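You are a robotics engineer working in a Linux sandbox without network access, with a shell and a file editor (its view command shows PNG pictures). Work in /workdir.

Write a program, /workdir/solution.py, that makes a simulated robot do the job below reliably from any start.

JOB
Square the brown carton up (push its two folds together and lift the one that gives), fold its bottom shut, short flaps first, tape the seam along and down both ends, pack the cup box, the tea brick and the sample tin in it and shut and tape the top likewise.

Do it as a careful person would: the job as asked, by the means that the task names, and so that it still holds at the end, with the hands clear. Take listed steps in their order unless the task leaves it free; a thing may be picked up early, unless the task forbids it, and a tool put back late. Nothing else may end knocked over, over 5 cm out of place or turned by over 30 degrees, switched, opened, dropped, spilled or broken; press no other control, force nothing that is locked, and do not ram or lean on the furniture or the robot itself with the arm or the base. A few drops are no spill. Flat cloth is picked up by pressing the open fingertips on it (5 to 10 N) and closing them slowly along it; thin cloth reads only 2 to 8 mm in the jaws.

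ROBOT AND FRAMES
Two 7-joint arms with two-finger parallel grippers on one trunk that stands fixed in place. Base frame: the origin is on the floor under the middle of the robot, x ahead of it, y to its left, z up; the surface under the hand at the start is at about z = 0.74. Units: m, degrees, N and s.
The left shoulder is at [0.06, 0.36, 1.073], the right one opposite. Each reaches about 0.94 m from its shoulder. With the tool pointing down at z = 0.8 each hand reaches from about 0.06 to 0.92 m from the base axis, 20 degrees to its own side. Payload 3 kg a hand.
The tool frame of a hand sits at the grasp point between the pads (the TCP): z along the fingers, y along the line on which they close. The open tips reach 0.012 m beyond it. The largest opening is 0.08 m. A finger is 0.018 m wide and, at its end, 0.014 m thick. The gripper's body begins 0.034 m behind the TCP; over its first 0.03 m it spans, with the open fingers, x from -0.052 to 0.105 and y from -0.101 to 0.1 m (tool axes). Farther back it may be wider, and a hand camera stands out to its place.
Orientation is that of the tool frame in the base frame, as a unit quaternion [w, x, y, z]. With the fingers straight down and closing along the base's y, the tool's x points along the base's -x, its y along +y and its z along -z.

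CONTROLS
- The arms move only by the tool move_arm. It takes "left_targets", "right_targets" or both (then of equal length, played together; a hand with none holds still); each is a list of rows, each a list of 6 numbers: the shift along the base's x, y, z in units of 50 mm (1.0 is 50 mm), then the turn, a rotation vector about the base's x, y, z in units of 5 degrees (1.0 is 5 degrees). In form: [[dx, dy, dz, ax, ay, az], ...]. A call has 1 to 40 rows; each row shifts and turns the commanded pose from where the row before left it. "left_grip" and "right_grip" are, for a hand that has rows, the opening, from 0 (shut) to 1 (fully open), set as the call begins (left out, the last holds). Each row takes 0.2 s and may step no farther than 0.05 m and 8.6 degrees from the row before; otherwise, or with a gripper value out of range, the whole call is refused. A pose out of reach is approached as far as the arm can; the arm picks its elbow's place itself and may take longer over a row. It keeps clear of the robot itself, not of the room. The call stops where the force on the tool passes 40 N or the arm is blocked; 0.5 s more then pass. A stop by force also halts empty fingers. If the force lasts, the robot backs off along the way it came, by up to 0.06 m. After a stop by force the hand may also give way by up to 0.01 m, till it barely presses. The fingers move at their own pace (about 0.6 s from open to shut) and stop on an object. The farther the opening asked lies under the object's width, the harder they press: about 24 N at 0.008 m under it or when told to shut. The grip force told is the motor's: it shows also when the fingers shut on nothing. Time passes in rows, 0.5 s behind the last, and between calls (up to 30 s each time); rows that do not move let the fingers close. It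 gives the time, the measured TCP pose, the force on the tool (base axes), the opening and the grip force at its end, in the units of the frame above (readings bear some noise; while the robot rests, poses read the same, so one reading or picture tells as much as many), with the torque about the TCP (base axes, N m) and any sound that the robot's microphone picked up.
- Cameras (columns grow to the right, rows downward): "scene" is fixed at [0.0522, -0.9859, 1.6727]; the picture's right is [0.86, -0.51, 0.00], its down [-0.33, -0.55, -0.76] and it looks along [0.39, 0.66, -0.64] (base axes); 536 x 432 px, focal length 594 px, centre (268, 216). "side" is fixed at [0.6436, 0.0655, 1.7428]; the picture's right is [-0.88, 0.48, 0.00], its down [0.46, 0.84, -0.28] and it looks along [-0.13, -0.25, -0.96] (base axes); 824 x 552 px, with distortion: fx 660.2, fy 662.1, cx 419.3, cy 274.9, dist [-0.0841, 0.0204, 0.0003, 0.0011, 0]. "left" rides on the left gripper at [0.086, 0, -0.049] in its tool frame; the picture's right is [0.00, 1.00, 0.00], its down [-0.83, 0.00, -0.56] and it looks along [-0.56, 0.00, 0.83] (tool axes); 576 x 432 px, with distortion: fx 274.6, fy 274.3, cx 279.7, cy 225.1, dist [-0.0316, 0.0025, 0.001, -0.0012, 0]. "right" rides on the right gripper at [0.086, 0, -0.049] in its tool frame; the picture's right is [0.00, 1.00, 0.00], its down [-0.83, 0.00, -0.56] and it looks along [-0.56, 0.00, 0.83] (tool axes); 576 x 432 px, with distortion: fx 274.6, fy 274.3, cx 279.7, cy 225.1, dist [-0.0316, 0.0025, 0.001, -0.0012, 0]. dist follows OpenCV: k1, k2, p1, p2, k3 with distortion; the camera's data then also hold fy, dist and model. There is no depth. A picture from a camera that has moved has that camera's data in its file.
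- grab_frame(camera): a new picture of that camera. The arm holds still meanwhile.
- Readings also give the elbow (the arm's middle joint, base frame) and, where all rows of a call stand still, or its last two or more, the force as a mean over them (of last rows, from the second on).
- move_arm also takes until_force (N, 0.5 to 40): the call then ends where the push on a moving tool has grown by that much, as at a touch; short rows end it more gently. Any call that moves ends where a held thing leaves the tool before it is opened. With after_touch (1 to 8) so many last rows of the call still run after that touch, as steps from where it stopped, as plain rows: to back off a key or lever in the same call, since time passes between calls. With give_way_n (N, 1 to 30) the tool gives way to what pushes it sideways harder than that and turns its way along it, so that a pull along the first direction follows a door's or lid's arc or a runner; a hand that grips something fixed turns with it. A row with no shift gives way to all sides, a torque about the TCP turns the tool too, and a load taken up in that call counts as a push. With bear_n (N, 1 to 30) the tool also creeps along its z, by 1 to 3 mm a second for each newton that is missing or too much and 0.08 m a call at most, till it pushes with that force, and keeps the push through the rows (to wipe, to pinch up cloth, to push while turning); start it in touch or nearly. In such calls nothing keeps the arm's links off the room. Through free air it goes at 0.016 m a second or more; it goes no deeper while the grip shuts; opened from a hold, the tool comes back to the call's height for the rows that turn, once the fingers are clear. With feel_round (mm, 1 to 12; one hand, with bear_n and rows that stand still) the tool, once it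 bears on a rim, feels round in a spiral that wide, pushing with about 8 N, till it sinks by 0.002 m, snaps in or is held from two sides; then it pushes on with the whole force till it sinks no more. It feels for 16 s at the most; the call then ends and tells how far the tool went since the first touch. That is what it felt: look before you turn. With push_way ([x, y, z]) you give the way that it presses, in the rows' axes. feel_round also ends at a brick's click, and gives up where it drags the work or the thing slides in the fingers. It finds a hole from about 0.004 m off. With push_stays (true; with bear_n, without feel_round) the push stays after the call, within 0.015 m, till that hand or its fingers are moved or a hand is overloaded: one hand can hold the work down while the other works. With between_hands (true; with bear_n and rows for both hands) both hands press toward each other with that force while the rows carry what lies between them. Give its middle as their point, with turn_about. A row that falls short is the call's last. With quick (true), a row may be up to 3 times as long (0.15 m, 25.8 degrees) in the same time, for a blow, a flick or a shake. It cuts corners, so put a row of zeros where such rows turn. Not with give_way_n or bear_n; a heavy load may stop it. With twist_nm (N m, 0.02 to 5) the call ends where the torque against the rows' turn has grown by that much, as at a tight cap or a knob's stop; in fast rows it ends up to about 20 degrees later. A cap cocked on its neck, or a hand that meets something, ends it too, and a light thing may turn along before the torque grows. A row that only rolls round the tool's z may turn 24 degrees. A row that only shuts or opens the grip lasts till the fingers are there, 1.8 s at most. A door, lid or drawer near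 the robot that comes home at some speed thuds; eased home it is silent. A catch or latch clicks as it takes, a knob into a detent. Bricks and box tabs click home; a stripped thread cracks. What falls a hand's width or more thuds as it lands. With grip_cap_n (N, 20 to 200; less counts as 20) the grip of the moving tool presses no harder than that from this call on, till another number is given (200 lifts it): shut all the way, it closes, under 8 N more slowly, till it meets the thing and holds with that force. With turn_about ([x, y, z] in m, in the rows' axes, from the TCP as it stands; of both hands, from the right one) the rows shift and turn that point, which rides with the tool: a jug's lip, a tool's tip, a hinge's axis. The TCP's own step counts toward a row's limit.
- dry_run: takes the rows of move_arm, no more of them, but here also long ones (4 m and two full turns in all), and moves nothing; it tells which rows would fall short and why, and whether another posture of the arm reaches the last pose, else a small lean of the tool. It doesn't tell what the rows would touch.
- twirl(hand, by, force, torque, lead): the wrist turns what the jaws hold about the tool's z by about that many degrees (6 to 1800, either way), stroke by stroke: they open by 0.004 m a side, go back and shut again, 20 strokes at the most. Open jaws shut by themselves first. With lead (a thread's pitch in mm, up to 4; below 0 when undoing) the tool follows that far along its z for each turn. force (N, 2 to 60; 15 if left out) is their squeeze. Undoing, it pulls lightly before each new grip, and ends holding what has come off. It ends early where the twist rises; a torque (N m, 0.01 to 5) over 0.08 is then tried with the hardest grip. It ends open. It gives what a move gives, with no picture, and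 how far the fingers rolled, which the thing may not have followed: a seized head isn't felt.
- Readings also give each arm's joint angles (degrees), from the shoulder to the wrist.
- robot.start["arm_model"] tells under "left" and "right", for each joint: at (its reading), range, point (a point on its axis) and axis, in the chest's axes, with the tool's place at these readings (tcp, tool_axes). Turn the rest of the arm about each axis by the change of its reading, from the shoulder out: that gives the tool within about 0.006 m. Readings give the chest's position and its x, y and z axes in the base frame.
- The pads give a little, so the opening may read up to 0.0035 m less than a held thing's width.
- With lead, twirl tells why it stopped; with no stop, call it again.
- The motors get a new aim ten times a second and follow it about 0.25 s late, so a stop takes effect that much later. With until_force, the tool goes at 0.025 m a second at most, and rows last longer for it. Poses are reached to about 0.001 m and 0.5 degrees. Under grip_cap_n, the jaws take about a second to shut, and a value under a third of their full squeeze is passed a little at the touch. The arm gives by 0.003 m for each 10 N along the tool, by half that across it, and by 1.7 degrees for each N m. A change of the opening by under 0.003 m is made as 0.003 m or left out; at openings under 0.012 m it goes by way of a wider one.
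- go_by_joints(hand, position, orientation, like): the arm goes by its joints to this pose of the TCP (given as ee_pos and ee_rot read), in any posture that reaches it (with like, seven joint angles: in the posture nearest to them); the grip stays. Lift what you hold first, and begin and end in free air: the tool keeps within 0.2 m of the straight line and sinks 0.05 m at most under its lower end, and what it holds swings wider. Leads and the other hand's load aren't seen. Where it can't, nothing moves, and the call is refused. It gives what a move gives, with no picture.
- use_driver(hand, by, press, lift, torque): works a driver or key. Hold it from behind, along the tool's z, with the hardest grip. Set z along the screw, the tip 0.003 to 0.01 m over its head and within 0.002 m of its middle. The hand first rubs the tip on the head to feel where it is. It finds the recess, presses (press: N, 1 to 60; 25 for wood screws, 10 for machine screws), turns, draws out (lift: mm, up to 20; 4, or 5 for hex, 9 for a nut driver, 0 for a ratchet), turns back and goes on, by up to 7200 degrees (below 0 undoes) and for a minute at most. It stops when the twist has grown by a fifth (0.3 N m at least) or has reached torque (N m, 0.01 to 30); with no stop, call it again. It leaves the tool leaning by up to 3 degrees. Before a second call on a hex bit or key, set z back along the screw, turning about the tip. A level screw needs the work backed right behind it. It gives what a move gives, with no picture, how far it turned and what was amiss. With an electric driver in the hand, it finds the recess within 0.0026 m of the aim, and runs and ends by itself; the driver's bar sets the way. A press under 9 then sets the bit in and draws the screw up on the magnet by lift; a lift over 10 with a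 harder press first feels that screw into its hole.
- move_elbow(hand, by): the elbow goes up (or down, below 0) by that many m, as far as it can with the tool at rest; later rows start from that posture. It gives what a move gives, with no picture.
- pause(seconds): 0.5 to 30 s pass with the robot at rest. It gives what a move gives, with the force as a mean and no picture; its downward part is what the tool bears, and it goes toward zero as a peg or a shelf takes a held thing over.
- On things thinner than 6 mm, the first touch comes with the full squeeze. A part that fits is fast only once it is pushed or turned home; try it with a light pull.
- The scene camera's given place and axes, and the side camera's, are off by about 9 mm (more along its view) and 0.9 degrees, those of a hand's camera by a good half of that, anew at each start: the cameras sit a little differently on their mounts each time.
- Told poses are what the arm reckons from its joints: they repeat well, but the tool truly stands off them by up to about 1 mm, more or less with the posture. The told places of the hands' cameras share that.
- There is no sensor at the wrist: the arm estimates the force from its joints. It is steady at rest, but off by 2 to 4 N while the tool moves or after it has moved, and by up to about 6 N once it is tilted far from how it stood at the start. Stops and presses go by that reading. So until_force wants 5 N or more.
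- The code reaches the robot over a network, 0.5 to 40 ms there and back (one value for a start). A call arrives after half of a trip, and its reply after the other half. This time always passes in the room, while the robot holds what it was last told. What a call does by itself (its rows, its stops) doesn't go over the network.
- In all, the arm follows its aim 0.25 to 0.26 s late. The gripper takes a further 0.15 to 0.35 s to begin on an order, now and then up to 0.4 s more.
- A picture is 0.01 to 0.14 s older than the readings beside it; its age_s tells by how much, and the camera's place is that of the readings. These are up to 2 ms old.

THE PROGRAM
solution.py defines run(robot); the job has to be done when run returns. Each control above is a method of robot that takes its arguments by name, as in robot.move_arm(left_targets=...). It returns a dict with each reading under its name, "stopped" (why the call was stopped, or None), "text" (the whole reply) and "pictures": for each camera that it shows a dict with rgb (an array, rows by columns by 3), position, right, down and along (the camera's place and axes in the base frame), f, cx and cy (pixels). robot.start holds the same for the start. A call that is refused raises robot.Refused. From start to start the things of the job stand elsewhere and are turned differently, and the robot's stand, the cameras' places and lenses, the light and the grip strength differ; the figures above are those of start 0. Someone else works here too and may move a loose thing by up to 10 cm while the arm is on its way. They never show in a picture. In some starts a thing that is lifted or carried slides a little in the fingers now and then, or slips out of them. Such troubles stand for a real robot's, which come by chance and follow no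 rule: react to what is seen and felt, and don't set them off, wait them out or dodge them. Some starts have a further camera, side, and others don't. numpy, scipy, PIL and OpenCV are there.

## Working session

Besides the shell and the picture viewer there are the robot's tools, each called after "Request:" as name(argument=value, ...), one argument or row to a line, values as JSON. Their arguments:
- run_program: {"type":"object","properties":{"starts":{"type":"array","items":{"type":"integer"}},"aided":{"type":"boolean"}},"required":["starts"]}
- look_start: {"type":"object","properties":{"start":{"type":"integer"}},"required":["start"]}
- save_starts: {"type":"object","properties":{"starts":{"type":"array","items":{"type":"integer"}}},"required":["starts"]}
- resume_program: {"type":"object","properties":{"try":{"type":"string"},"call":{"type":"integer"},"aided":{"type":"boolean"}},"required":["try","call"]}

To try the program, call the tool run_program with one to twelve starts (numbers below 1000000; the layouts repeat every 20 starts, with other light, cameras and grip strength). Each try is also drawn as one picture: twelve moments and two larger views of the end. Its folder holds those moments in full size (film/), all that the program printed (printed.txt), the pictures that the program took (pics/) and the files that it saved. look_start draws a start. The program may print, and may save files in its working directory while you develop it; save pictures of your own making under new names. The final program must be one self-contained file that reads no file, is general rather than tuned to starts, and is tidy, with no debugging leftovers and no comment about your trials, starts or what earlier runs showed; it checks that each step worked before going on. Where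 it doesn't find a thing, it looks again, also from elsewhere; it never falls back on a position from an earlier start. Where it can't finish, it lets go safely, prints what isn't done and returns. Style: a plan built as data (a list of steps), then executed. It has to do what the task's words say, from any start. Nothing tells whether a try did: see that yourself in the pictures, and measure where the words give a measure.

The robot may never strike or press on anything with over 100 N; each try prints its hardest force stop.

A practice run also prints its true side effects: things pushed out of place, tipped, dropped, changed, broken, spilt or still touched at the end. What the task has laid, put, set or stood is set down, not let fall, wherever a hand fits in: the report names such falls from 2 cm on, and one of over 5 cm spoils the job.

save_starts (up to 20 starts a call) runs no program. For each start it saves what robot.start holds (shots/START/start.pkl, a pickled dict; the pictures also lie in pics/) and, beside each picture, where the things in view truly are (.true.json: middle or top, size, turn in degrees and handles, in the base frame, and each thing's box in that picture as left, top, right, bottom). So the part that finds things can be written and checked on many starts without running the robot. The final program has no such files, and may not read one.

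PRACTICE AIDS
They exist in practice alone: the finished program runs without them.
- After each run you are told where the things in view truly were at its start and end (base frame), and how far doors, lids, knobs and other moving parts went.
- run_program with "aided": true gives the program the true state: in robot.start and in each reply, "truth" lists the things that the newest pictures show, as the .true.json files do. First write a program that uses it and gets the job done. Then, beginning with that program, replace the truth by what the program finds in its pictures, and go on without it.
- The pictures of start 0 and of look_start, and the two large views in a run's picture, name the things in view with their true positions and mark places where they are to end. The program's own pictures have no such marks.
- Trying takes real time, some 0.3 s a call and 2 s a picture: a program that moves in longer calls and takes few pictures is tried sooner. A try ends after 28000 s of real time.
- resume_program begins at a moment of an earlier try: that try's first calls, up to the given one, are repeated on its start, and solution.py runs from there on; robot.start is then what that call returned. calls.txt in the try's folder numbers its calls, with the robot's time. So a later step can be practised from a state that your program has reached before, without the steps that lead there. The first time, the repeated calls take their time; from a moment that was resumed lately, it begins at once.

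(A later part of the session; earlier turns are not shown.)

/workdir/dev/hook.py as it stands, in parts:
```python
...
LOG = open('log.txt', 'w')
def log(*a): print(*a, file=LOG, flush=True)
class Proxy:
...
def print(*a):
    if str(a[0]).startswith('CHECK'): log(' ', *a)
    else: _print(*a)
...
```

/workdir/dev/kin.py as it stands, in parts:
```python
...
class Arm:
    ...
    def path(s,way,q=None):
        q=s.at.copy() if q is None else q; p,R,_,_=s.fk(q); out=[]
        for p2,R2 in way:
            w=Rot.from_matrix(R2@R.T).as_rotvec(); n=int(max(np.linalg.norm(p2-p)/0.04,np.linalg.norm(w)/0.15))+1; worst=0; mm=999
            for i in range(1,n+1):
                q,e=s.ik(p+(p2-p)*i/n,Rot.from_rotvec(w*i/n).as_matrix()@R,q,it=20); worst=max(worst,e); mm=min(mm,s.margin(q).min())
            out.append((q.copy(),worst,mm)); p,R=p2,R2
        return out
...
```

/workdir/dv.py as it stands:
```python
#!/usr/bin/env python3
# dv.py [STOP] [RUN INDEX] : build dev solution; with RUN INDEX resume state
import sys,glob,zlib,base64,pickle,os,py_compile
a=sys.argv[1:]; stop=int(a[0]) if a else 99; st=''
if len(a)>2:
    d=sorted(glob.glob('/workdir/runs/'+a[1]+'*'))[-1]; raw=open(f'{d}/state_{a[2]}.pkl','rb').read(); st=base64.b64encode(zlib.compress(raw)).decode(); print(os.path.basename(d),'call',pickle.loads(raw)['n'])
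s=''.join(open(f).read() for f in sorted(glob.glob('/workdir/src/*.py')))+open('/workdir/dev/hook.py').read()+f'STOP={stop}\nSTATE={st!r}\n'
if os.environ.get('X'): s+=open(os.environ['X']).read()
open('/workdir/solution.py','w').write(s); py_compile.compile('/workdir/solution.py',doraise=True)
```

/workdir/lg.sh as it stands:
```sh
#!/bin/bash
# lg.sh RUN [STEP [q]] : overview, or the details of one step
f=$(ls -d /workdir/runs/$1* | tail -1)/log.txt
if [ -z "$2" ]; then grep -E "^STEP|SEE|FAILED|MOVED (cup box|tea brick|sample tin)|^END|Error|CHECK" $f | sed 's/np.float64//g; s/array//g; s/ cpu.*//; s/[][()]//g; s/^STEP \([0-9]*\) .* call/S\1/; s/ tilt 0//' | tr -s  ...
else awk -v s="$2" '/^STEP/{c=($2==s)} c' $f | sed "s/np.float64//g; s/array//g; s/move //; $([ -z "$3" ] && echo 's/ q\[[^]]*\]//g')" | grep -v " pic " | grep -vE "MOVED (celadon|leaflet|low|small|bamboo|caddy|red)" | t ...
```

```bash
cd /workdir && sed -n 330,620p src/f_steps.py
```

```text
    """Clamps the carton between the hands and gives it a quarter turn, its top away from the robot or toward it.

    `half` is half its width, `heights` its middle's before and after, `grasp` the point held (ahead, up)."""
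    arms, start, goal = job.arms, job.carton, job.layout.work
    wrist = turn(Y, -12 if way > 0 else 78) @ Z

    def pose(side, gap, angle=0, lift=0.0):
        share = angle / 90
        spin = turn(Z, start.yaw * (1 - share)) @ turn(Y, way * angle)
        middle = start.place + (goal - start.place) * share
        middle[2] += heights[0] * cos(angle) + heights[1] * sin(angle) + lift
        return (middle + spin @ vec(grasp[0], side * (half + 0.014 + gap), grasp[1]),
                spin @ tool(-(Y * side * sin(lean) + wrist * cos(lean)), Y * side))

    arms.both(pose, [(0.07, 0, 0.17), (0.03, 0, 0.05), (0.02, 0)], grip=0.04)
    arms.both(pose, [(-0.004, 0)], step=0.005)
    arms.both(pose, [(-0.004, angle, 0.012) for angle in range(0, 91, 6)])
    arms.both(pose, [(-0.004, 90, -0.001)], step=0.004)
    arms.both(pose, [(0.02, 90)], step=0.01)
    arms.both(pose, [(0.05, 90, 0.16)])
    expect_carton(job, goal, yaw)


def flap_poses(job, out, reach, hinge):
    """Poses for hands at two opposite flaps, the left one's toward `out`, from (inward, up, lean) at the hinge."""
    def pose(side, inward, up, lean):
        return job.carton.place + out * side * (reach - inward) + Z * (hinge + up), leaning(out * side, lean)
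    return pose


def fold_short_bottom(job):
    """Folds the short flaps from both sides, far past level, so that they come to rest level."""
    arms = job.arms
    pose = flap_poses(job, -heading(job.carton.yaw), LENGTH / 2, HIGH - 0.004)
    arms.both(pose, [(-0.04, 0.13, 55), (-0.03, 0.055, 55)], grip=0.032)
    arms.both(pose, [(-0.01, 0.055, 55), (0.005, 0.052, 55), (0.018, 0.042, 55), (0.022, 0.03, 55),
                     (0.02, 0.018, 50)], step=0.008)
    arms.both(pose, [(0.016, 0.006, 42), (0.009, -0.004, 29)], step=0.004)
    arms.wait(12)
    arms.both(pose, [(0.01, 0.04, 40), (-0.03, 0.15, 30)])


def swing_round(job):
    """Takes the box by its near long flap and slides it round, so that its seam points away from the robot."""
    arms, start, goal = job.arms, job.carton, job.layout.work

    def pose(share, lift):
        yaw = start.yaw * (1 - share)
        flap = start.place + (goal - start.place) * share + heading(yaw - 90) * WIDTH / 2
        return flap + Z * (HIGH + 0.053 + lift), leaning(heading(yaw), 0)

    arms.move({'right': [pose(0, 0.08), pose(0, 0)]}, grip=0.032)
    arms.grasp('right', 'carton', CARD)
    arms.move({'right': [pose(share, 0.002) for share in np.linspace(0, 1, 13)] + [pose(1, 0)]})
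    arms.let_go(0.028)
    arms.go('right', *pose(1, 0.08))
    expect_carton(job, goal, 0)


def fold_long(job, hinge, start):
    """Folds both long flaps down from the angle `start` at which they stand, and holds them a while."""
    arms = job.arms
    pose = flap_poses(job, heading(job.carton.yaw + 90), WIDTH / 2, hinge)

    def behind(angle):
        radius = 0.045 - 0.003 * max(angle, 0) / 90
        return (radius * sin(angle) - 0.017 * cos(angle), radius * cos(angle) + 0.017 * sin(angle),
                np.interp(angle, (-45, 15), (62, 45)))

    if start < 0:
        arms.both(pose, [(-0.12, 0.16, 55), (-0.095, 0.014, 62)], grip=0.032)
    else:
        arms.both(pose, [(-0.05, 0.12, 45), (-0.03, 0.05, 45)], grip=0.032)
    arms.both(pose, [behind(angle) for angle in range(start, 31, 15)], step=0.008)
    arms.both(pose, [behind(angle) for angle in (45, 60, 75, 85, 90)], step=0.008)
    arms.wait(12)
    arms.both(pose, [(0.02, 0.07, 45)], step=0.01)
    arms.both(pose, [(-0.05, 0.16, 35)])


def twist(job, spot, yaw, height):
    """Clamps the box by its long walls and sets it at one of the layout's spots, turned to `yaw`."""
    arms, start, goal = job.arms, job.carton, getattr(job.layout, spot)

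    def pose(side, gap, share=0.0, lift=0.0):
        out = heading(start.yaw + (yaw - start.yaw) * share + 90 * side)
        middle = start.place + (goal - start.place) * share + Z * (height - 0.03 + lift)
        return middle + out * (OUTER[1] / 2 + 0.013 + gap), leaning(out, 22)

    arms.both(pose, [(0.05, 0, 0.17), (0.025, 0, 0.06), (0.02, 0)], grip=0.056)
    arms.both(pose, [(-0.004, 0)], step=0.005)
    arms.both(pose, [(-0.004, share, 0.004) for share in np.linspace(0, 1, 8)] + [(-0.004, 1)], step=0.02)
    arms.both(pose, [(0.02, 1)], step=0.01)
    arms.both(pose, [(0.04, 1, 0.17)])
    expect_carton(job, goal, yaw)


def splay(job):
    """Bends the long top flaps outward, to make room for the hand."""
    arms = job.arms
    pose = flap_poses(job, heading(job.carton.yaw + 90), WIDTH / 2, LOW)
    arms.both(pose, [(-0.03, 0.18, 25), (0.026, 0.11, 25)], grip=0.032)
    arms.both(pose, [(0.026, 0.053, 25)], step=0.02)
    arms.both(pose, [(-0.02, 0.053, 25), (-0.04, 0.042, 25), (-0.05, 0.025, 25), (-0.05, 0.008, 25)], step=0.005)
    arms.wait(6)
    arms.both(pose, [(-0.05, 0.09, 25), (-0.08, 0.18, 25)])


def fold_short_top(job):
    """Folds the short flaps with one hand at the far end and one at the near end, far past level."""
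    arms = job.arms
    out = heading(job.carton.yaw) * (1 if job.carton.y > 0 else -1)
    pose = flap_poses(job, out, LENGTH / 2, LOW - 0.004)

    def aside(side, up):
        place, rot = pose(side, -0.04, up, 12)
        return place + Y * side * 0.17, rot

    arms.both(aside, [(0.25,)], grip=0.032)
    arms.both(pose, [(-0.03, 0.17, 12), (-0.028, 0.056, 12)])
    arms.both(pose, [(0, 0.056, 12), (0.018, 0.052, 12), (0.03, 0.038, 12), (0.034, 0.016, 12)], step=0.008)
    arms.both(pose, [(0.03, 0, 12), (0.026, -0.011, 12), (0.024, -0.014, 12)], step=0.004)
    arms.wait(12)
    arms.both(pose, [(0.025, 0.04, 12), (-0.02, 0.17, 12)])
    arms.both(aside, [(0.25,)])


# -------------------------------------------------------------------------------------- taping

TAPING_YAW = 27                     # the seam points past the right shoulder, so that the arm can follow it
GUN_MIDDLE = 0.029                  # the height of its middle plane as it lies
GUN_GRIP = vec(-0.187, 0.034, 0)
HAND_ON_GUN = turn(Y, 15) @ leaning(-X, 0)


def hand_for_gun(roller, rot):
    return roller + rot @ GUN_GRIP, rot @ HAND_ON_GUN


def tipped_gun(thing, share, lift=0.0):
    """The hand's pose as it turns the gun up about its nose, which stays on the table and bears half of it.

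    Lifted flat, the gun would swivel between the pads."""
    rot = turn(Z, thing.yaw) @ turn(Y, 25 * share ** 0.7) @ turn(X, 65 * share)
    lowest = ((np.vstack(gun().parts(whole=True)) - Z * (TABLE + GUN_MIDDLE)) @ rot.T)[:, 2].min()
    return hand_for_gun(thing.place + Z * (lift - lowest), rot)


def right_gun(job, thing):
    """Stands the gun on its nose by the end of its handle, carries it home hanging and lays it the right way up."""
    arms = job.arms

    def pose(gun_at, roll, angle, lift=0.0, lean=-10):
        end = turn(Z, gun_at.yaw) @ turn(Y, angle) @ vec(-0.281, 0.034 * gun_at.side, 0)
        height = (GUN_MIDDLE + 0.004) * cos(angle) + 0.013 * sin(angle) + lift
        return gun_at.place + end + Z * height, leaning(-heading(gun_at.yaw), lean) @ turn(Z, roll)

    roll = 180 * (abs(wrap(thing.yaw + 290)) > 145)
    lying, laid = partial(pose, thing, roll), partial(pose, job.gun_rest, roll + 90 - 90 * thing.side)
    carry = 0.03 if thing.y < job.carton.y - 0.2 else 0.27
    arms.go('right', *lying(0, 0.1), grip=0.048)
    arms.go('right', *lying(0), step=0.02)
    arms.grip('right', 0.017)
    arms.move({'right': [lying(angle) for angle in range(0, 81, 8)] + [lying(90, carry, 0)]}, step=0.025)
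    arms.go('right', *laid(90, carry, 0), step=0.025)
    arms.move({'right': [laid(78, 0.02, 20)] + [laid(angle, 0, 0.4 * angle - 10) for angle in range(75, 0, -6)]},
              step=0.02)
    arms.grip('right', 0.048)
    arms.shift('right', Z * 0.15)
    job.things['tape gun'] = replace(job.gun_rest)


def take_gun(job):
    arms = job.arms

    def at_home(thing):
        rest = job.gun_rest or thing
        return thing.side > 0 and np.linalg.norm(thing.place - rest.place) < 0.06 and abs(wrap(thing.yaw - rest.yaw)) < 25

    def hover(thing):
        middle = thing.place - heading(thing.yaw) * 0.16
        return tipped_gun(thing, 0, 0.06) if at_home(thing) else aim_camera(middle + Z * 0.36, middle, X)

    for _ in range(3):
        thing = see_thing(job, 'tape gun', 'right', [gun(1), gun(-1)], hover)
        if at_home(thing):
            break
        right_gun(job, thing)
    else:
        raise Failed('the tape gun could not be laid right')
    job.gun_rest = job.gun_rest or thing
    arms.go('right', *tipped_gun(thing, 0, 0.06), grip=0.048)
    arms.go('right', *tipped_gun(thing, 0), step=0.02)
    arms.grasp('right', 'tape gun', 0.022)
    arms.move({'right': [tipped_gun(thing, share, 0.001) for share in np.linspace(0, 1, 16) ** 1.4]})
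    arms.go('right', *tipped_gun(thing, 1.35, 0.05), step=0.02)


def put_gun_back(job):
    arms, rest = job.arms, job.gun_rest
    arms.move({'right': [tipped_gun(rest, 1.35, 0.12), tipped_gun(rest, 1, 0.02)]}, step=0.03)
    arms.move({'right': [tipped_gun(rest, share, 0.003) for share in np.linspace(1, 0, 16) ** 1.4]})
    arms.go('right', *tipped_gun(rest, 0, -0.006), step=0.002, until_force=5)
    arms.let_go(0.026)
    arms.shift('right', Z * 0.2)
    job.things['tape gun'] = replace(rest)


def tape(job, height):
    """Rolls tape up the far end, along the seam and down the near end, while the left hand holds the flaps down."""
    arms, yaw = job.arms, job.carton.yaw
    u, w = heading(yaw), heading(yaw + 90)

    def point(along, up, across=0.0):
        return job.carton.place + u * along + w * across + Z * (height + 0.002 + up)

    def gun_at(along, up, pitch, across=0.0):
        return hand_for_gun(point(along, up, across), turn(Z, yaw) @ turn(Y, pitch) @ turn(X, 90))

    def roller(pose):
        offset = pose[0] - pose[1] @ HAND_ON_GUN.T @ GUN_GRIP - point(0, 0)
        return offset @ u, offset[2]

    def steer(*waypoints, step=0.006, **options):
        arms.move({'right': [gun_at(*waypoint) for waypoint in waypoints]}, step=step, **options)

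    def pressing(force, way):
        """Options to press with that force, over and above what the arm reads in free air."""
        return {'bear_n': float(np.clip(force - idle @ way, 1, 30)), 'push_way': way.tolist()}

    def press(force, way):
        arms.move({'right': [arms.aim['right']] * 14}, **pressing(force, way))

    def hold_flaps(along, up, opening):
        arms.move({'left': [(point(along, 0.16), leaning(u, 0)), (point(along, 0.075), leaning(u, 0))]}, grip=0.076)
        arms.go('left', point(along, 0.035), step=0.01)
        arms.go('left', point(along, up), step=0.006, grip=opening)

    take_gun(job)
    steer((0.1, 0.12, 40, -0.22), step=0.04)
    hold_flaps(-0.065, 0.007, 0.048)
    steer((0.14, 0.08, 90), (0.135, 0.04, 100), (0.127, -0.05, 100), step=0.03)
    idle = arms.force('right')
    steer((0.12, -0.06, 100), (0.114, -0.06, 100))
    press(7, -u)
    along, up = roller(arms.aim['right'])
    steer((along, up + 0.057, 100), **pressing(7, -u))
    along, _ = roller(arms.aim['right'])
    steer((along, 0.01, 100), (along - 0.002, 0.02, 96), (0.1, 0.02, 90))
    press(11, -Z)
    slid = roller(arms.pose('right'))[1] - 0.0112

    def on_top(along, pitch):
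        give = 0.0017 + 0.004 * cos(pitch) ** 2
        return along - slid * cos(pitch), 0.011 + slid * sin(pitch) - give, pitch

    steer(on_top(0.083, 90))
    arms.move({'left': [(point(-0.065, 0.06), leaning(u, 0)), (point(-0.03, 0.15, 0.2), leaning(u, 0)),
                        (point(0.07, 0.17, 0.2), leaning(u, 0))]})
    steer(*(on_top(*stop) for stop in ((0.068, 77), (0.053, 65), (0.035, 53), (0.015, 42), (-0.025, 35),
                                       (-0.065, 28), (-0.098, 22))))
    arms.go('left', point(0.07, 0.06), grip=0.068)
    arms.go('left', point(0.07, 0.003), step=0.01)
    steer(on_top(-0.112, 20), (-0.12 - slid, 0.002, 20), (-0.12 - slid, -0.004, 20))
    press(7, u)
    along, _ = roller(arms.aim['right'])
    steer((along, -0.06 + slid * sin(20), 20), **pressing(7, u))
    along, up = roller(arms.pose('right'))
    steer((along - 0.004, up - 0.01, 25), (along - 0.006, up - 0.02, 35), (along - 0.012, up - 0.02, 42),
          (-0.15, -0.078, 42))
    steer((-0.15, 0.05, 45), step=0.04)
    arms.move({'right': [gun_at(-0.1, 0.12, 40, -0.25)]})
    arms.go('left', point(0.07, 0.17))
    put_gun_back(job)


def is_taped(job, height):
    """Looks at the box from beyond its two ends: tape has to lie along the seam and down both of them."""
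    if not carton_is(job, box(*OUTER, height, long=90), job.carton.yaw):
        return False
    job.things['carton'] = carton = box(*OUTER, height + 0.002).moved(job.carton.place, job.carton.yaw)
    top = carton.place + Z * (height + 0.002)

    def pose(side):
        out = heading(carton.yaw + 40) * side
        return aim_camera(top + out * 0.29 + Z * 0.19, top, -out)

    job.arms.both(pose, [()])
    views = [job.look(hand) for hand in HANDS]
    return True
```

```bash
cd /workdir && sed -i "s/^def log(\*a): print(\*a, file=LOG, flush=True)/def log(*a): LOG.write(' '.join(map(str, a)) + '\\\\n'); LOG.flush()/" dev/hook.py && grep -n "def log" dev/hook.py && ./dv.py && cd /tmp && python3 -c "
import sys; sys.path.insert(0,'/workdir')
import solution as s
s.log('a',1); s.print('x'); print(open('log.txt').read()); print(len(s.PLAN))
"; python3 -m pyflakes /workdir/solution.py 2>&1 | head
```

```text
7:def log(*a): LOG.write(' '.join(map(str, a)) + '\n'); LOG.flush()
x
a 1

21
python3.13: No module named pyflakes
```

Request:
run_program(
  starts=[35,26],
  aided=true,
)

```text
start 35: the program ran to its end; ended at 392 s after 214 calls; force stops 0; side effects: cup box was let fall 3 cm into its place; picture: runs/052_start35/film.png
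truly, at the start (base frame, m): brown carton middle [0.5, 0.001, 0.742], turned -93.0 degrees; cup box middle [0.567, 0.316, 0.762], turned -6.0 degrees; brown carton inside top [0.451, 0.004, 0.813], turned -93.0 degrees; tea brick middle [0.655, 0.188, 0.753], turned 141.0 degrees; sample tin middle [0.442, 0.283, 0.762], turned 162.0 degrees; brown carton back wall middle [0.492, -0.138, 0.751], turned to 178.0 degrees (shut 90.0, open 0.0); brown carton back top flap middle [0.584, -0.144, 0.751], turned to 0.0 degrees (shut 90.0, open 0.0); brown carton back bottom flap middle [0.401, -0.133, 0.751], turned to 0.0 degrees (shut 90.0, open 0.0); brown carton left wall middle [0.502, 0.031, 0.748], turned to 2.0 degrees (shut 90.0, open 0.0); brown carton front top flap middle [0.592, -0.004, 0.742], turned to 0.0 degrees (shut 90.0, open 0.0); brown carton front bottom flap middle [0.409, 0.007, 0.742], turned to 0.0 degrees (shut 90.0, open 0.0); brown carton left top flap middle [0.589, 0.026, 0.748], turned to 0.0 degrees (shut 90.0, open 0.0); brown carton left bottom flap middle [0.415, 0.037, 0.748], turned to 0.0 degrees (shut 90.0, open 0.0); red tape gun middle [0.572, -0.359, 0.769], turned -1.0 degrees; small caddy middle [0.523, 0.415, 0.765], turned 90.0 degrees; celadon cup middle [0.445, 0.47, 0.755], turned 90.0 degrees
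truly, at the end (base frame, m): brown carton middle [0.501, -0.094, 0.797], turned 180.0 degrees; cup box middle [0.534, -0.025, 0.769], turned 0.0 degrees; brown carton inside top [0.501, -0.022, 0.748], turned 180.0 degrees; tea brick middle [0.659, 0.249, 0.753], turned 180.0 degrees; sample tin middle [0.442, 0.283, 0.762], turned 162.0 degrees; brown carton left top flap middle [0.6, -0.023, 0.885], turned to 0.4 degrees (shut 90.0, open 0.0); brown carton right top flap middle [0.396, -0.022, 0.885], turned to -0.0 degrees (shut 90.0, open 0.0); brown carton back top flap middle [0.495, 0.08, 0.872], turned to -58.6 degrees (shut 90.0, open 0.0); brown carton front top flap middle [0.501, -0.124, 0.872], turned to -57.0 degrees (shut 90.0, open 0.0); brown carton back wall middle [0.495, 0.05, 0.797], turned to 92.7 degrees (shut 90.0, open 0.0); brown carton left wall middle [0.6, -0.023, 0.797], turned to 87.3 degrees (shut 90.0, open 0.0); brown carton right wall middle [0.396, -0.021, 0.797], turned to 87.3 degrees (shut 90.0, open 0.0); brown carton back bottom flap middle [0.495, 0.014, 0.742], turned to 90.1 degrees (shut 90.0, open 0.0); brown carton left bottom flap middle [0.564, -0.024, 0.746], turned to 89.9 degrees (shut 90.0, open 0.0); brown carton front bottom flap middle [0.501, -0.058, 0.742], turned to 90.2 degrees (shut 90.0, open 0.0); brown carton right bottom flap middle [0.432, -0.02, 0.746], turned to 89.9 degrees (shut 90.0, open 0.0)
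truly, parts that move: brown carton back wall turns from 90 (shut) to 0 (open) degrees: 178 at the start, 45 to 178 on the way, 92.7 at the end; brown carton back top flap turns from 90 (shut) to 0 (open) degrees: 0 at the start, -100.7 to 1.7 on the way, -58.6 at the end; brown carton back bottom flap turns from 90 (shut) to 0 (open) degrees: 0 at the start, -0.4 to 90.4 on the way, 90.1 at the end; brown carton left wall turns from 90 (shut) to 0 (open) degrees: 2 at the start, 2 to 135 on the way, 87.3 at the end; brown carton front top flap turns from 90 (shut) to 0 (open) degrees: 0 at the start, -98.2 to 2 on the way, -57 at the end; brown carton front bottom flap turns from 90 (shut) to 0 (open) degrees: 0 at the start, 0 to 90.4 on the way, 90.2 at the end; brown carton left top flap turns from 90 (shut) to 0 (open) degrees: 0 at the start, 0 to 0.4 on the way, 0.4 at the end; brown carton left bottom flap turns from 90 (shut) to 0 (open) degrees: 0 at the start, 0 to 149.5 on the way, 89.9 at the end
pack the cup box: the left hand fell short of its aim
pack the cup box: the left hand fell short of its aim
Not done: pack the cup box; pack the tea brick; pack the sample tin; fold the short top flaps; fold the long top flaps; set it for taping the top; tape the top

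start 26: the program ran to its end; ended at 434 s after 241 calls; force stops 2, the hardest at 48 N; side effects: cup box was let fall 3 cm into its place; picture: runs/052_start26/film.png
truly, at the start (base frame, m): brown carton middle [0.387, -0.196, 0.742], turned -69.0 degrees; cup box middle [0.391, 0.145, 0.762], turned -85.0 degrees; brown carton inside top [0.341, -0.214, 0.813], turned -69.0 degrees; tea brick middle [0.484, 0.025, 0.753], turned 131.0 degrees; sample tin middle [0.585, 0.166, 0.762], turned -101.0 degrees; brown carton back wall middle [0.437, -0.327, 0.751], turned to 178.0 degrees (shut 90.0, open 0.0); brown carton back top flap middle [0.523, -0.293, 0.751], turned to 0.0 degrees (shut 90.0, open 0.0); leaflet middle [0.804, 0.23, 0.873], turned -90.0 degrees; brown carton back bottom flap middle [0.352, -0.36, 0.751], turned to 0.0 degrees (shut 90.0, open 0.0); brown carton left wall middle [0.376, -0.168, 0.748], turned to 2.0 degrees (shut 90.0, open 0.0); brown carton front top flap middle [0.472, -0.163, 0.742], turned to 0.0 degrees (shut 90.0, open 0.0); celadon strainer middle [0.555, 0.295, 0.752], turned 90.0 degrees; brown carton left top flap middle [0.457, -0.136, 0.748], turned to 0.0 degrees (shut 90.0, open 0.0); small caddy middle [0.473, 0.265, 0.765], turned 90.0 degrees; brown carton front bottom flap middle [0.302, -0.229, 0.742], turned to 0.0 degrees (shut 90.0, open 0.0); brown carton left bottom flap middle [0.294, -0.2, 0.748], turned to 0.0 degrees (shut 90.0, open 0.0)
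truly, at the end (base frame, m): brown carton middle [0.458, -0.228, 0.797], turned 180.0 degrees; cup box middle [0.486, -0.161, 0.769], turned -1.0 degrees; brown carton inside top [0.459, -0.157, 0.748], turned 180.0 degrees; tea brick middle [0.495, 0.168, 0.753], turned 0.0 degrees; sample tin middle [0.585, 0.166, 0.762], turned -101.0 degrees; brown carton left top flap middle [0.557, -0.157, 0.885], turned to 0.8 degrees (shut 90.0, open 0.0); brown carton right top flap middle [0.354, -0.156, 0.885], turned to -0.0 degrees (shut 90.0, open 0.0); brown carton back top flap middle [0.453, -0.055, 0.873], turned to -57.1 degrees (shut 90.0, open 0.0); brown carton front top flap middle [0.458, -0.258, 0.873], turned to -56.1 degrees (shut 90.0, open 0.0); brown carton back wall middle [0.453, -0.085, 0.798], turned to 92.7 degrees (shut 90.0, open 0.0); brown carton left wall middle [0.557, -0.157, 0.798], turned to 87.3 degrees (shut 90.0, open 0.0); brown carton right wall middle [0.354, -0.156, 0.798], turned to 87.3 degrees (shut 90.0, open 0.0); brown carton back bottom flap middle [0.453, -0.12, 0.742], turned to 89.8 degrees (shut 90.0, open 0.0); brown carton left bottom flap middle [0.522, -0.159, 0.746], turned to 89.7 degrees (shut 90.0, open 0.0); brown carton front bottom flap middle [0.458, -0.193, 0.742], turned to 89.9 degrees (shut 90.0, open 0.0); brown carton right bottom flap middle [0.389, -0.155, 0.746], turned to 89.7 degrees (shut 90.0, open 0.0)
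truly, parts that move: brown carton back wall turns from 90 (shut) to 0 (open) degrees: 178 at the start, 48.3 to 178 on the way, 92.7 at the end; brown carton back top flap turns from 90 (shut) to 0 (open) degrees: 0 at the start, -98.3 to 1.8 on the way, -57.1 at the end; brown carton back bottom flap turns from 90 (shut) to 0 (open) degrees: 0 at the start, -0.3 to 90.4 on the way, 89.8 at the end; brown carton left wall turns from 90 (shut) to 0 (open) degrees: 2 at the start, 2 to 131.7 on the way, 87.3 at the end; brown carton front top flap turns from 90 (shut) to 0 (open) degrees: 0 at the start, -96.7 to 1.8 on the way, -56.1 at the end; brown carton left top flap turns from 90 (shut) to 0 (open) degrees: 0 at the start, 0 to 0.8 on the way, 0.8 at the end; brown carton front bottom flap turns from 90 (shut) to 0 (open) degrees: 0 at the start, 0 to 89.9 on the way, 89.9 at the end; brown carton left bottom flap turns from 90 (shut) to 0 (open) degrees: 0 at the start, 0 to 149.6 on the way, 89.7 at the end
tape the bottom: stopped in row 16 (right hand): the force on the tool passed its limit at 48 N (the readings are from after the stop); the commanded pose is now the measured one
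pack the cup box: the left hand fell short of its aim
pack the cup box: the left hand fell short of its aim
Not done: pack the cup box; pack the tea brick; pack the sample tin; fold the short top flaps; fold the long top flaps; set it for taping the top; tape the top
```

```bash
cd /workdir && ./lg.sh 052_start35 | cut -c1-260; ./lg.sh 052_start35 9 q; ./lg.sh 052_start35 14 q | tail -22
```

```text
S0 0 t=0
S1 12 t=9 | SEE tea brick q0.95 err 1.3 -2. -0.0
S2 25 t=33 | SEE carton 0.497 -0.068 -93.2 q0.98 err 0.3, 0.7, -0.2 rw=2
S3 29 t=37 | SEE carton 0.500 -0.012 -2.0 q0.77 84. err 0.6, -1.3, 0.2 rw=84
S4 63 t=84 | SEE carton 0.504 -0.015 -86.9 q0.69 13. 2. 2. 0. 1. err 0.9, 0.3, 0.5 rw=76
S5 73 t=103 | SEE carton 0.504 -0.015 -87.2 q0.74 0. 0. 0. err 0.9, -0.5, -0.0 lbf=90 rbf=90 rw=89
S6 82 t=130 | SEE carton 0.502 -0.025 0.0 q0.77 2. 0. 1. err -0.2, -0.2, 0.0 lbf=90 rbf=90 rw=87
S7 91 t=146 | SEE carton 0.502 -0.029 -0.5 q0.75 3. 53. 51. err -0.3, -1.3, -0.3 bbf=49 fbf=50 lbf=90 rbf=90 rw=87
S8 100 t=172 | SEE carton 0.489 -0.033 27.8 q0.82 4. 45. 51. err 0.6, -0.1, 1.0 bbf=49 fbf=50 lbf=90 rbf=90 rw=87
S9 108 t=183 | SEE tape gun q0.94 err 1.7 -0.2 0.3 | SEE carton 0.489 -0.033 28.6 q0.87 4. 80. 81. err 0.5, -0.2, 0.8 bbf=90 fbf=90 lbf=90 rbf=90 rw=87
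S10 151 t=284 | SEE carton 0.499 -0.023 -2.3 q0.60 2. err 0.3, 0.1, -1.7 bbf=90 fbf=90 lbf=90 rbf=90 rw=87
S11 159 t=294 | SEE carton 0.500 -0.024 -0.9 q0.58 -0. err 35.3, -1.4, -0.1 bbf=90 fbf=90 lbf=90 rbf=90 rw=87
S12 171 t=314 | SEE carton 0.500 -0.023 -0.5 q0.90 -3. 2. 1. 2. -0. err 1.2, 0.3, 0.3 rw=87
S13 180 t=331 | SEE carton 0.499 -0.022 -0.5 q0.89 -3. -60. -58. 1. -0. err 0.8, -0.6, -0.2 btf=-58 ftf=-57 rw=87
S14 189 t=353 | SEE cup box q0.79 err 1.1 -1.1 0.2 | MOVED cup box 0.533 -0.024 0.797 0.534 -0.025 0.769 0.0 0 | FAILED the left hand fell short of its aim | SEE carton 0.499 -0.023 -0.6 q0.89 -3. -61. -59. 1. 0. err 0.9, -0.5, -0.0 btf=-58 ftf=-57 rw=87 | FAI
STEP 9 tape the bottom call 108 t=183
 .109 187s r[ 0.528 -0.378 1. ] F[ 1 1 -1] g80 q[ 2 0 -4 127 0 68 -1] 
 .110 189s r[ 0.529 -0.378 0.83 ] F[1 1 0] g80 q[ 4 19 -6 132 2 45 -3] 
 locate red 0.7143 -0.4122 -0.7 q0.94 []
 SEE tape gun q0.94 err [ 1.7 -0.2] 0.3 tilt 0
 .112 190s r[ 0.528 -0.378 0.83 ] F[0 1 0] g48 q[ 4 19 -6 132 2 45 -3] 
 .113 192s r[ 0.528 -0.377 0.769] F[2 2 1] g48 q[ 4 27 -5 131 4 38 -4] 
 .114 193s r[ 0.528 -0.377 0.769] F[2 2 1] g22 q[ 4 27 -5 131 4 37 -4] GUN[-1 1 0] tilt0/0 G23
 .115 194s paus l[0.516 0.161 1.172] F[3 0 0] g80 q[ 34 -10 -10 114 2 80 -67] r[ 0.528 -0.377 0.769] F[ 3 1 -1] g22 q[ 4 27 -5 131 4 37 -4] GUN[-2 1 0] tilt0/0 G24
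 .116 198s r[ 0.558 -0.397 0.873] F[ 2 0 -6] g22 q[-27 43 6 99 41 102 -30] GUN[-1 1 0] tilt68/67 G24
 .117 200s r[ 0.571 -0.41 0.93 ] F[ 1 0 -6] g22 q[-35 45 9 98 55 115 -26] GUN[-2 1 -1] tilt88/88 G24
 .118 202s r[ 0.572 -0.239 1.19 ] F[ 1 1 -4] g22 q[-25 29 21 92 66 130 9] GUN[-1 1 -1] tilt90/89 G24
 .119 205s l[ 0.432 -0.064 0.998] F[ 3 -2 1] g76 q[ 46 7 3 120 0 53 -103] 
 .120 206s l[ 0.432 -0.064 0.96 ] F[ 4 -1 2] g76 q[ 45 11 3 122 -1 47 -103] bbf=56 fbf=54 
 .121 208s l[ 0.433 -0.065 0.936] F[ 1 -3 11] g47 q[ 49 13 0 123 0 44 -104] bbf=90 fbf=90 
 .122 212s r[0.659 0.057 1.052] F[ 1 2 -5] g22 q[ 1 53 25 76 81 94 66] GUN[-1 1 0] tilt90/90 G24
 .123 213s r[0.647 0.051 1.042] F[ 4 1 -5] g22 q[ 0 52 25 80 81 94 63] GUN[-1 1 0] tilt90/90 G24
 .124 216s r[0.642 0.047 1.043] F[ 5 2 -7] g22 q[-1 51 25 82 81 95 62] GUN[-1 2 0] tilt90/90 G24
 .125 219s r[0.639 0.047 1.099] F[ 4 2 -8] g23 q[-2 45 27 84 83 94 66] rip GUN[-2 3 0] tilt90/90 G24
 .126 222s r[0.606 0.029 1.13 ] F[ 2 0 -6] g22 q[-6 38 28 92 83 97 57] GUN[0 1 0] tilt90/90 G24
 .127 225s r[0.606 0.03 1.122] F[2 0 2] g22 q[-5 38 28 92 83 97 56] rip GUN[0 1 0] tilt90/90 G24
 .128 226s r[0.592 0.022 1.123] F[5 1 6] g22 q[-7 36 28 96 83 98 54] GUN[0 1 0] tilt90/90 G24
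 .129 229s l[0.459 0.177 1.094] F[ 1 -2 1] g48 q[ 40 -20 -14 136 -5 64 -123] 
 .130 238s r[ 0.399 -0.081 1.08 ] F[0 0 1] g22 q[-17 12 28 132 70 110 -12] rip, rip, rip, rip GUN[0 2 0] tilt90/89 G23
 .131 244s r[ 0.26 -0.155 1.029] F[ 2 2 -1] g22 q[-20 -3 24 155 58 112 -47] rip, rip, rip, rip GUN[0 1 0] tilt90/89 G24
 .132 246s l[ 0.552 -0. 0.984] F[ 1 0 -1] g68 q[ 44 16 -8 111 3 54 -118] 
 .133 248s l[ 0.552 -0.001 0.936] F[ 2 0 15] g68 q[ 43 20 -7 113 3 47 -118] 
 .134 250s r[ 0.237 -0.167 1.013] F[ 1 1 -5] g22 q[-21 -3 24 159 56 111 -52] ftf=2 GUN[0 1 0] tilt90/90 G24
 .135 254s r[ 0.244 -0.162 1.012] F[-4 -2 -5] g22 q[-20 -2 24 158 56 110 -50] rip GUN[ 0 -1 0] tilt90/90 G24
 .136 256s r[ 0.244 -0.162 0.961] F[-3 0 -6] g22 q[-20 9 24 156 54 102 -56] rip GUN[ 0 -2 0] tilt90/90 G24
 .137 260s r[ 0.254 -0.158 0.996] F[ 2 1 -6] g22 q[-20 5 23 156 57 109 -33] GUN[ 0 -1 0] tilt89/89 G24
 .138 262s r[ 0.262 -0.154 1.131] F[ 3 2 -6] g22 q[-19 -18 19 156 68 127 -12] snap GUN[ 0 -1 0] tilt89/89 G24
 .139 264s r[ 0.411 -0.358 1.19 ] F[ 1 0 -7] g22 q[-29 8 5 117 49 144 -12] GUN[ 1 -1 0] tilt89/89 G24
 .140 266s l[ 0.551 -0. 1.094] F[ 2 -1 0] g68 q[ 42 10 -6 102 1 68 -117] 
 .141 269s r[ 0.561 -0.397 0.891] F[ 2 0 -5] g22 q[-24 41 3 99 42 104 -31] GUN[ 0 0 -1] tilt67/67 G24
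 .142 273s r[ 0.531 -0.376 0.773] F[ 0 1 -3] g22 q[ 6 27 -8 131 4 37 -5] GUN[ 1 1 -2] tilt1/0 G24
 .143 274s r[ 0.531 -0.376 0.771] F[ 2 1 -3] g22 q[ 6 27 -7 131 4 36 -5] row 3 (right hand): the force on the tool changed by as muc GUN[ 0 1 -1] tilt1/0 G24
 .144 277s r[ 0.53 -0.376 0.771] F[ 1 2 -1] g48 q[ 6 27 -7 131 5 37 -5] 
 .145 278s r[ 0.529 -0.376 0.971] F[ 2 0 -2] g48 q[ 7 2 -9 129 0 63 -2] 
 .146 281s l[0.516 0.16 1.173] F[ 3 -1 -1] g80 q[ 34 -9 -11 113 2 80 -67] r[ 0.514 -0.225 1.174] F[ 1 1 -2] g80 q[ 20 -13 -3 117 1 80 -74] 
 locate card 0.4885 -0.0327 28.6 q0.87 [ 4. 80. 81.]
 SEE carton 0.489 -0.033 28.6 q0.87 [ 4. 80. 81.] err (([ 0.5, -0.2]), (0.8)) bbf=90 fbf=90 lbf=90 rbf=90 rw=87 cpu 0.7
 .149 284s l[0.56 0.146 1.102] F[ 2 -2 -1] g80 q[ 33 -1 -17 116 24 69 -105] r[ 0.418 -0.21 1.102] F[ 1 1 -1] g80 q[ 20 -38 -3 154 19 51 -62] 
 .197 366s l[0.568 0.315 0.844] F[ 1 -2 -2] g53 q[ 17 17 -12 135 7 28 -5] 
 .198 367s l[0.569 0.315 0.965] F[ 2 -2 -2] g53 q[ 18 2 -13 133 0 45 -1] 
 .199 371s l[ 0.518 -0.023 0.965] F[ 3 -2 -2] g53 q[ 37 15 4 115 -1 50 41] 
 .200 372s l[ 0.518 -0.022 0.875] F[ 3 -2 -2] g53 q[ 39 24 1 117 -1 39 40] 
 .201 374s l[ 0.534 -0.025 0.824] F[ 0 -2 13] g53 q[ 38 32 1 114 -1 34 40] btf=-80 ftf=-82 
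 MOVED cup box [ 0.533 -0.024 0.797] [ 0.534 -0.025 0.769] 0.0 0
 .202 377s l[ 0.535 -0.025 0.829] F[ 3 -1 2] g66 q[ 38 31 1 114 -1 34 39] btf=-69 ftf=-70 
 FAILED the left hand fell short of its aim
 .203 378s l[ 0.535 -0.025 0.829] F[ 3 -1 2] g78 q[ 38 31 1 114 -1 34 39] 
 .204 380s l[ 0.532 -0.022 0.987] F[ 3 -2 0] g78 q[ 38 15 1 112 -1 53 39] btf=-58 ftf=-57 
 .205 381s r[ 0.525 -0.215 1.172] F[ 2 0 -1] g80 q[ 5 -11 11 115 4 80 -75] 
 .206 382s r[ 0.525 -0.215 1.199] F[2 1 0] g80 q[ 5 -11 10 111 4 84 -75] 
 .207 385s l[0.525 0.17 1.173] F[ 1 -1 0] g78 q[ 26 -8 -4 112 2 80 -69] r[ 0.525 -0.214 1.173] F[2 1 1] g80 q[ 5 -11 11 115 4 80 -75] 
 locate card 0.4989 -0.0225 -0.6 q0.89 [ -3. -61. -59. 1. 0.]
 SEE carton 0.499 -0.023 -0.6 q0.89 [ -3. -61. -59. 1. 0.] err (([ 0.9, -0.5]), (-0.0)) btf=-58 ftf=-57 rw=87 cpu 1.0
 .210 388s l[ 0.504 -0.013 1.042] F[ 2 -2 0] g78 q[ 39 18 8 97 -20 85 -38] 
 FAILED check the left hand fell short of its aim
 .211 389s l[ 0.504 -0.013 1.042] F[ 2 -1 0] g78 q[ 39 18 8 97 -19 85 -38] 
 .212 390s l[ 0.503 -0.013 1.097] F[ 2 -2 0] g78 q[ 39 17 9 91 -19 92 -40] 
 .213 391s r[ 0.524 -0.213 1.173] F[0 1 0] g80 q[ 5 -11 11 115 4 80 -75] 
 .214 392s r[ 0.524 -0.214 1.199] F[ 1 2 -1] g80 q[ 5 -11 10 111 4 84 -75] 
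END call 214 392.2 bbf=90 btf=-58 fbf=90 ftf=-57 lbf=89 rbf=89 rw=87
```

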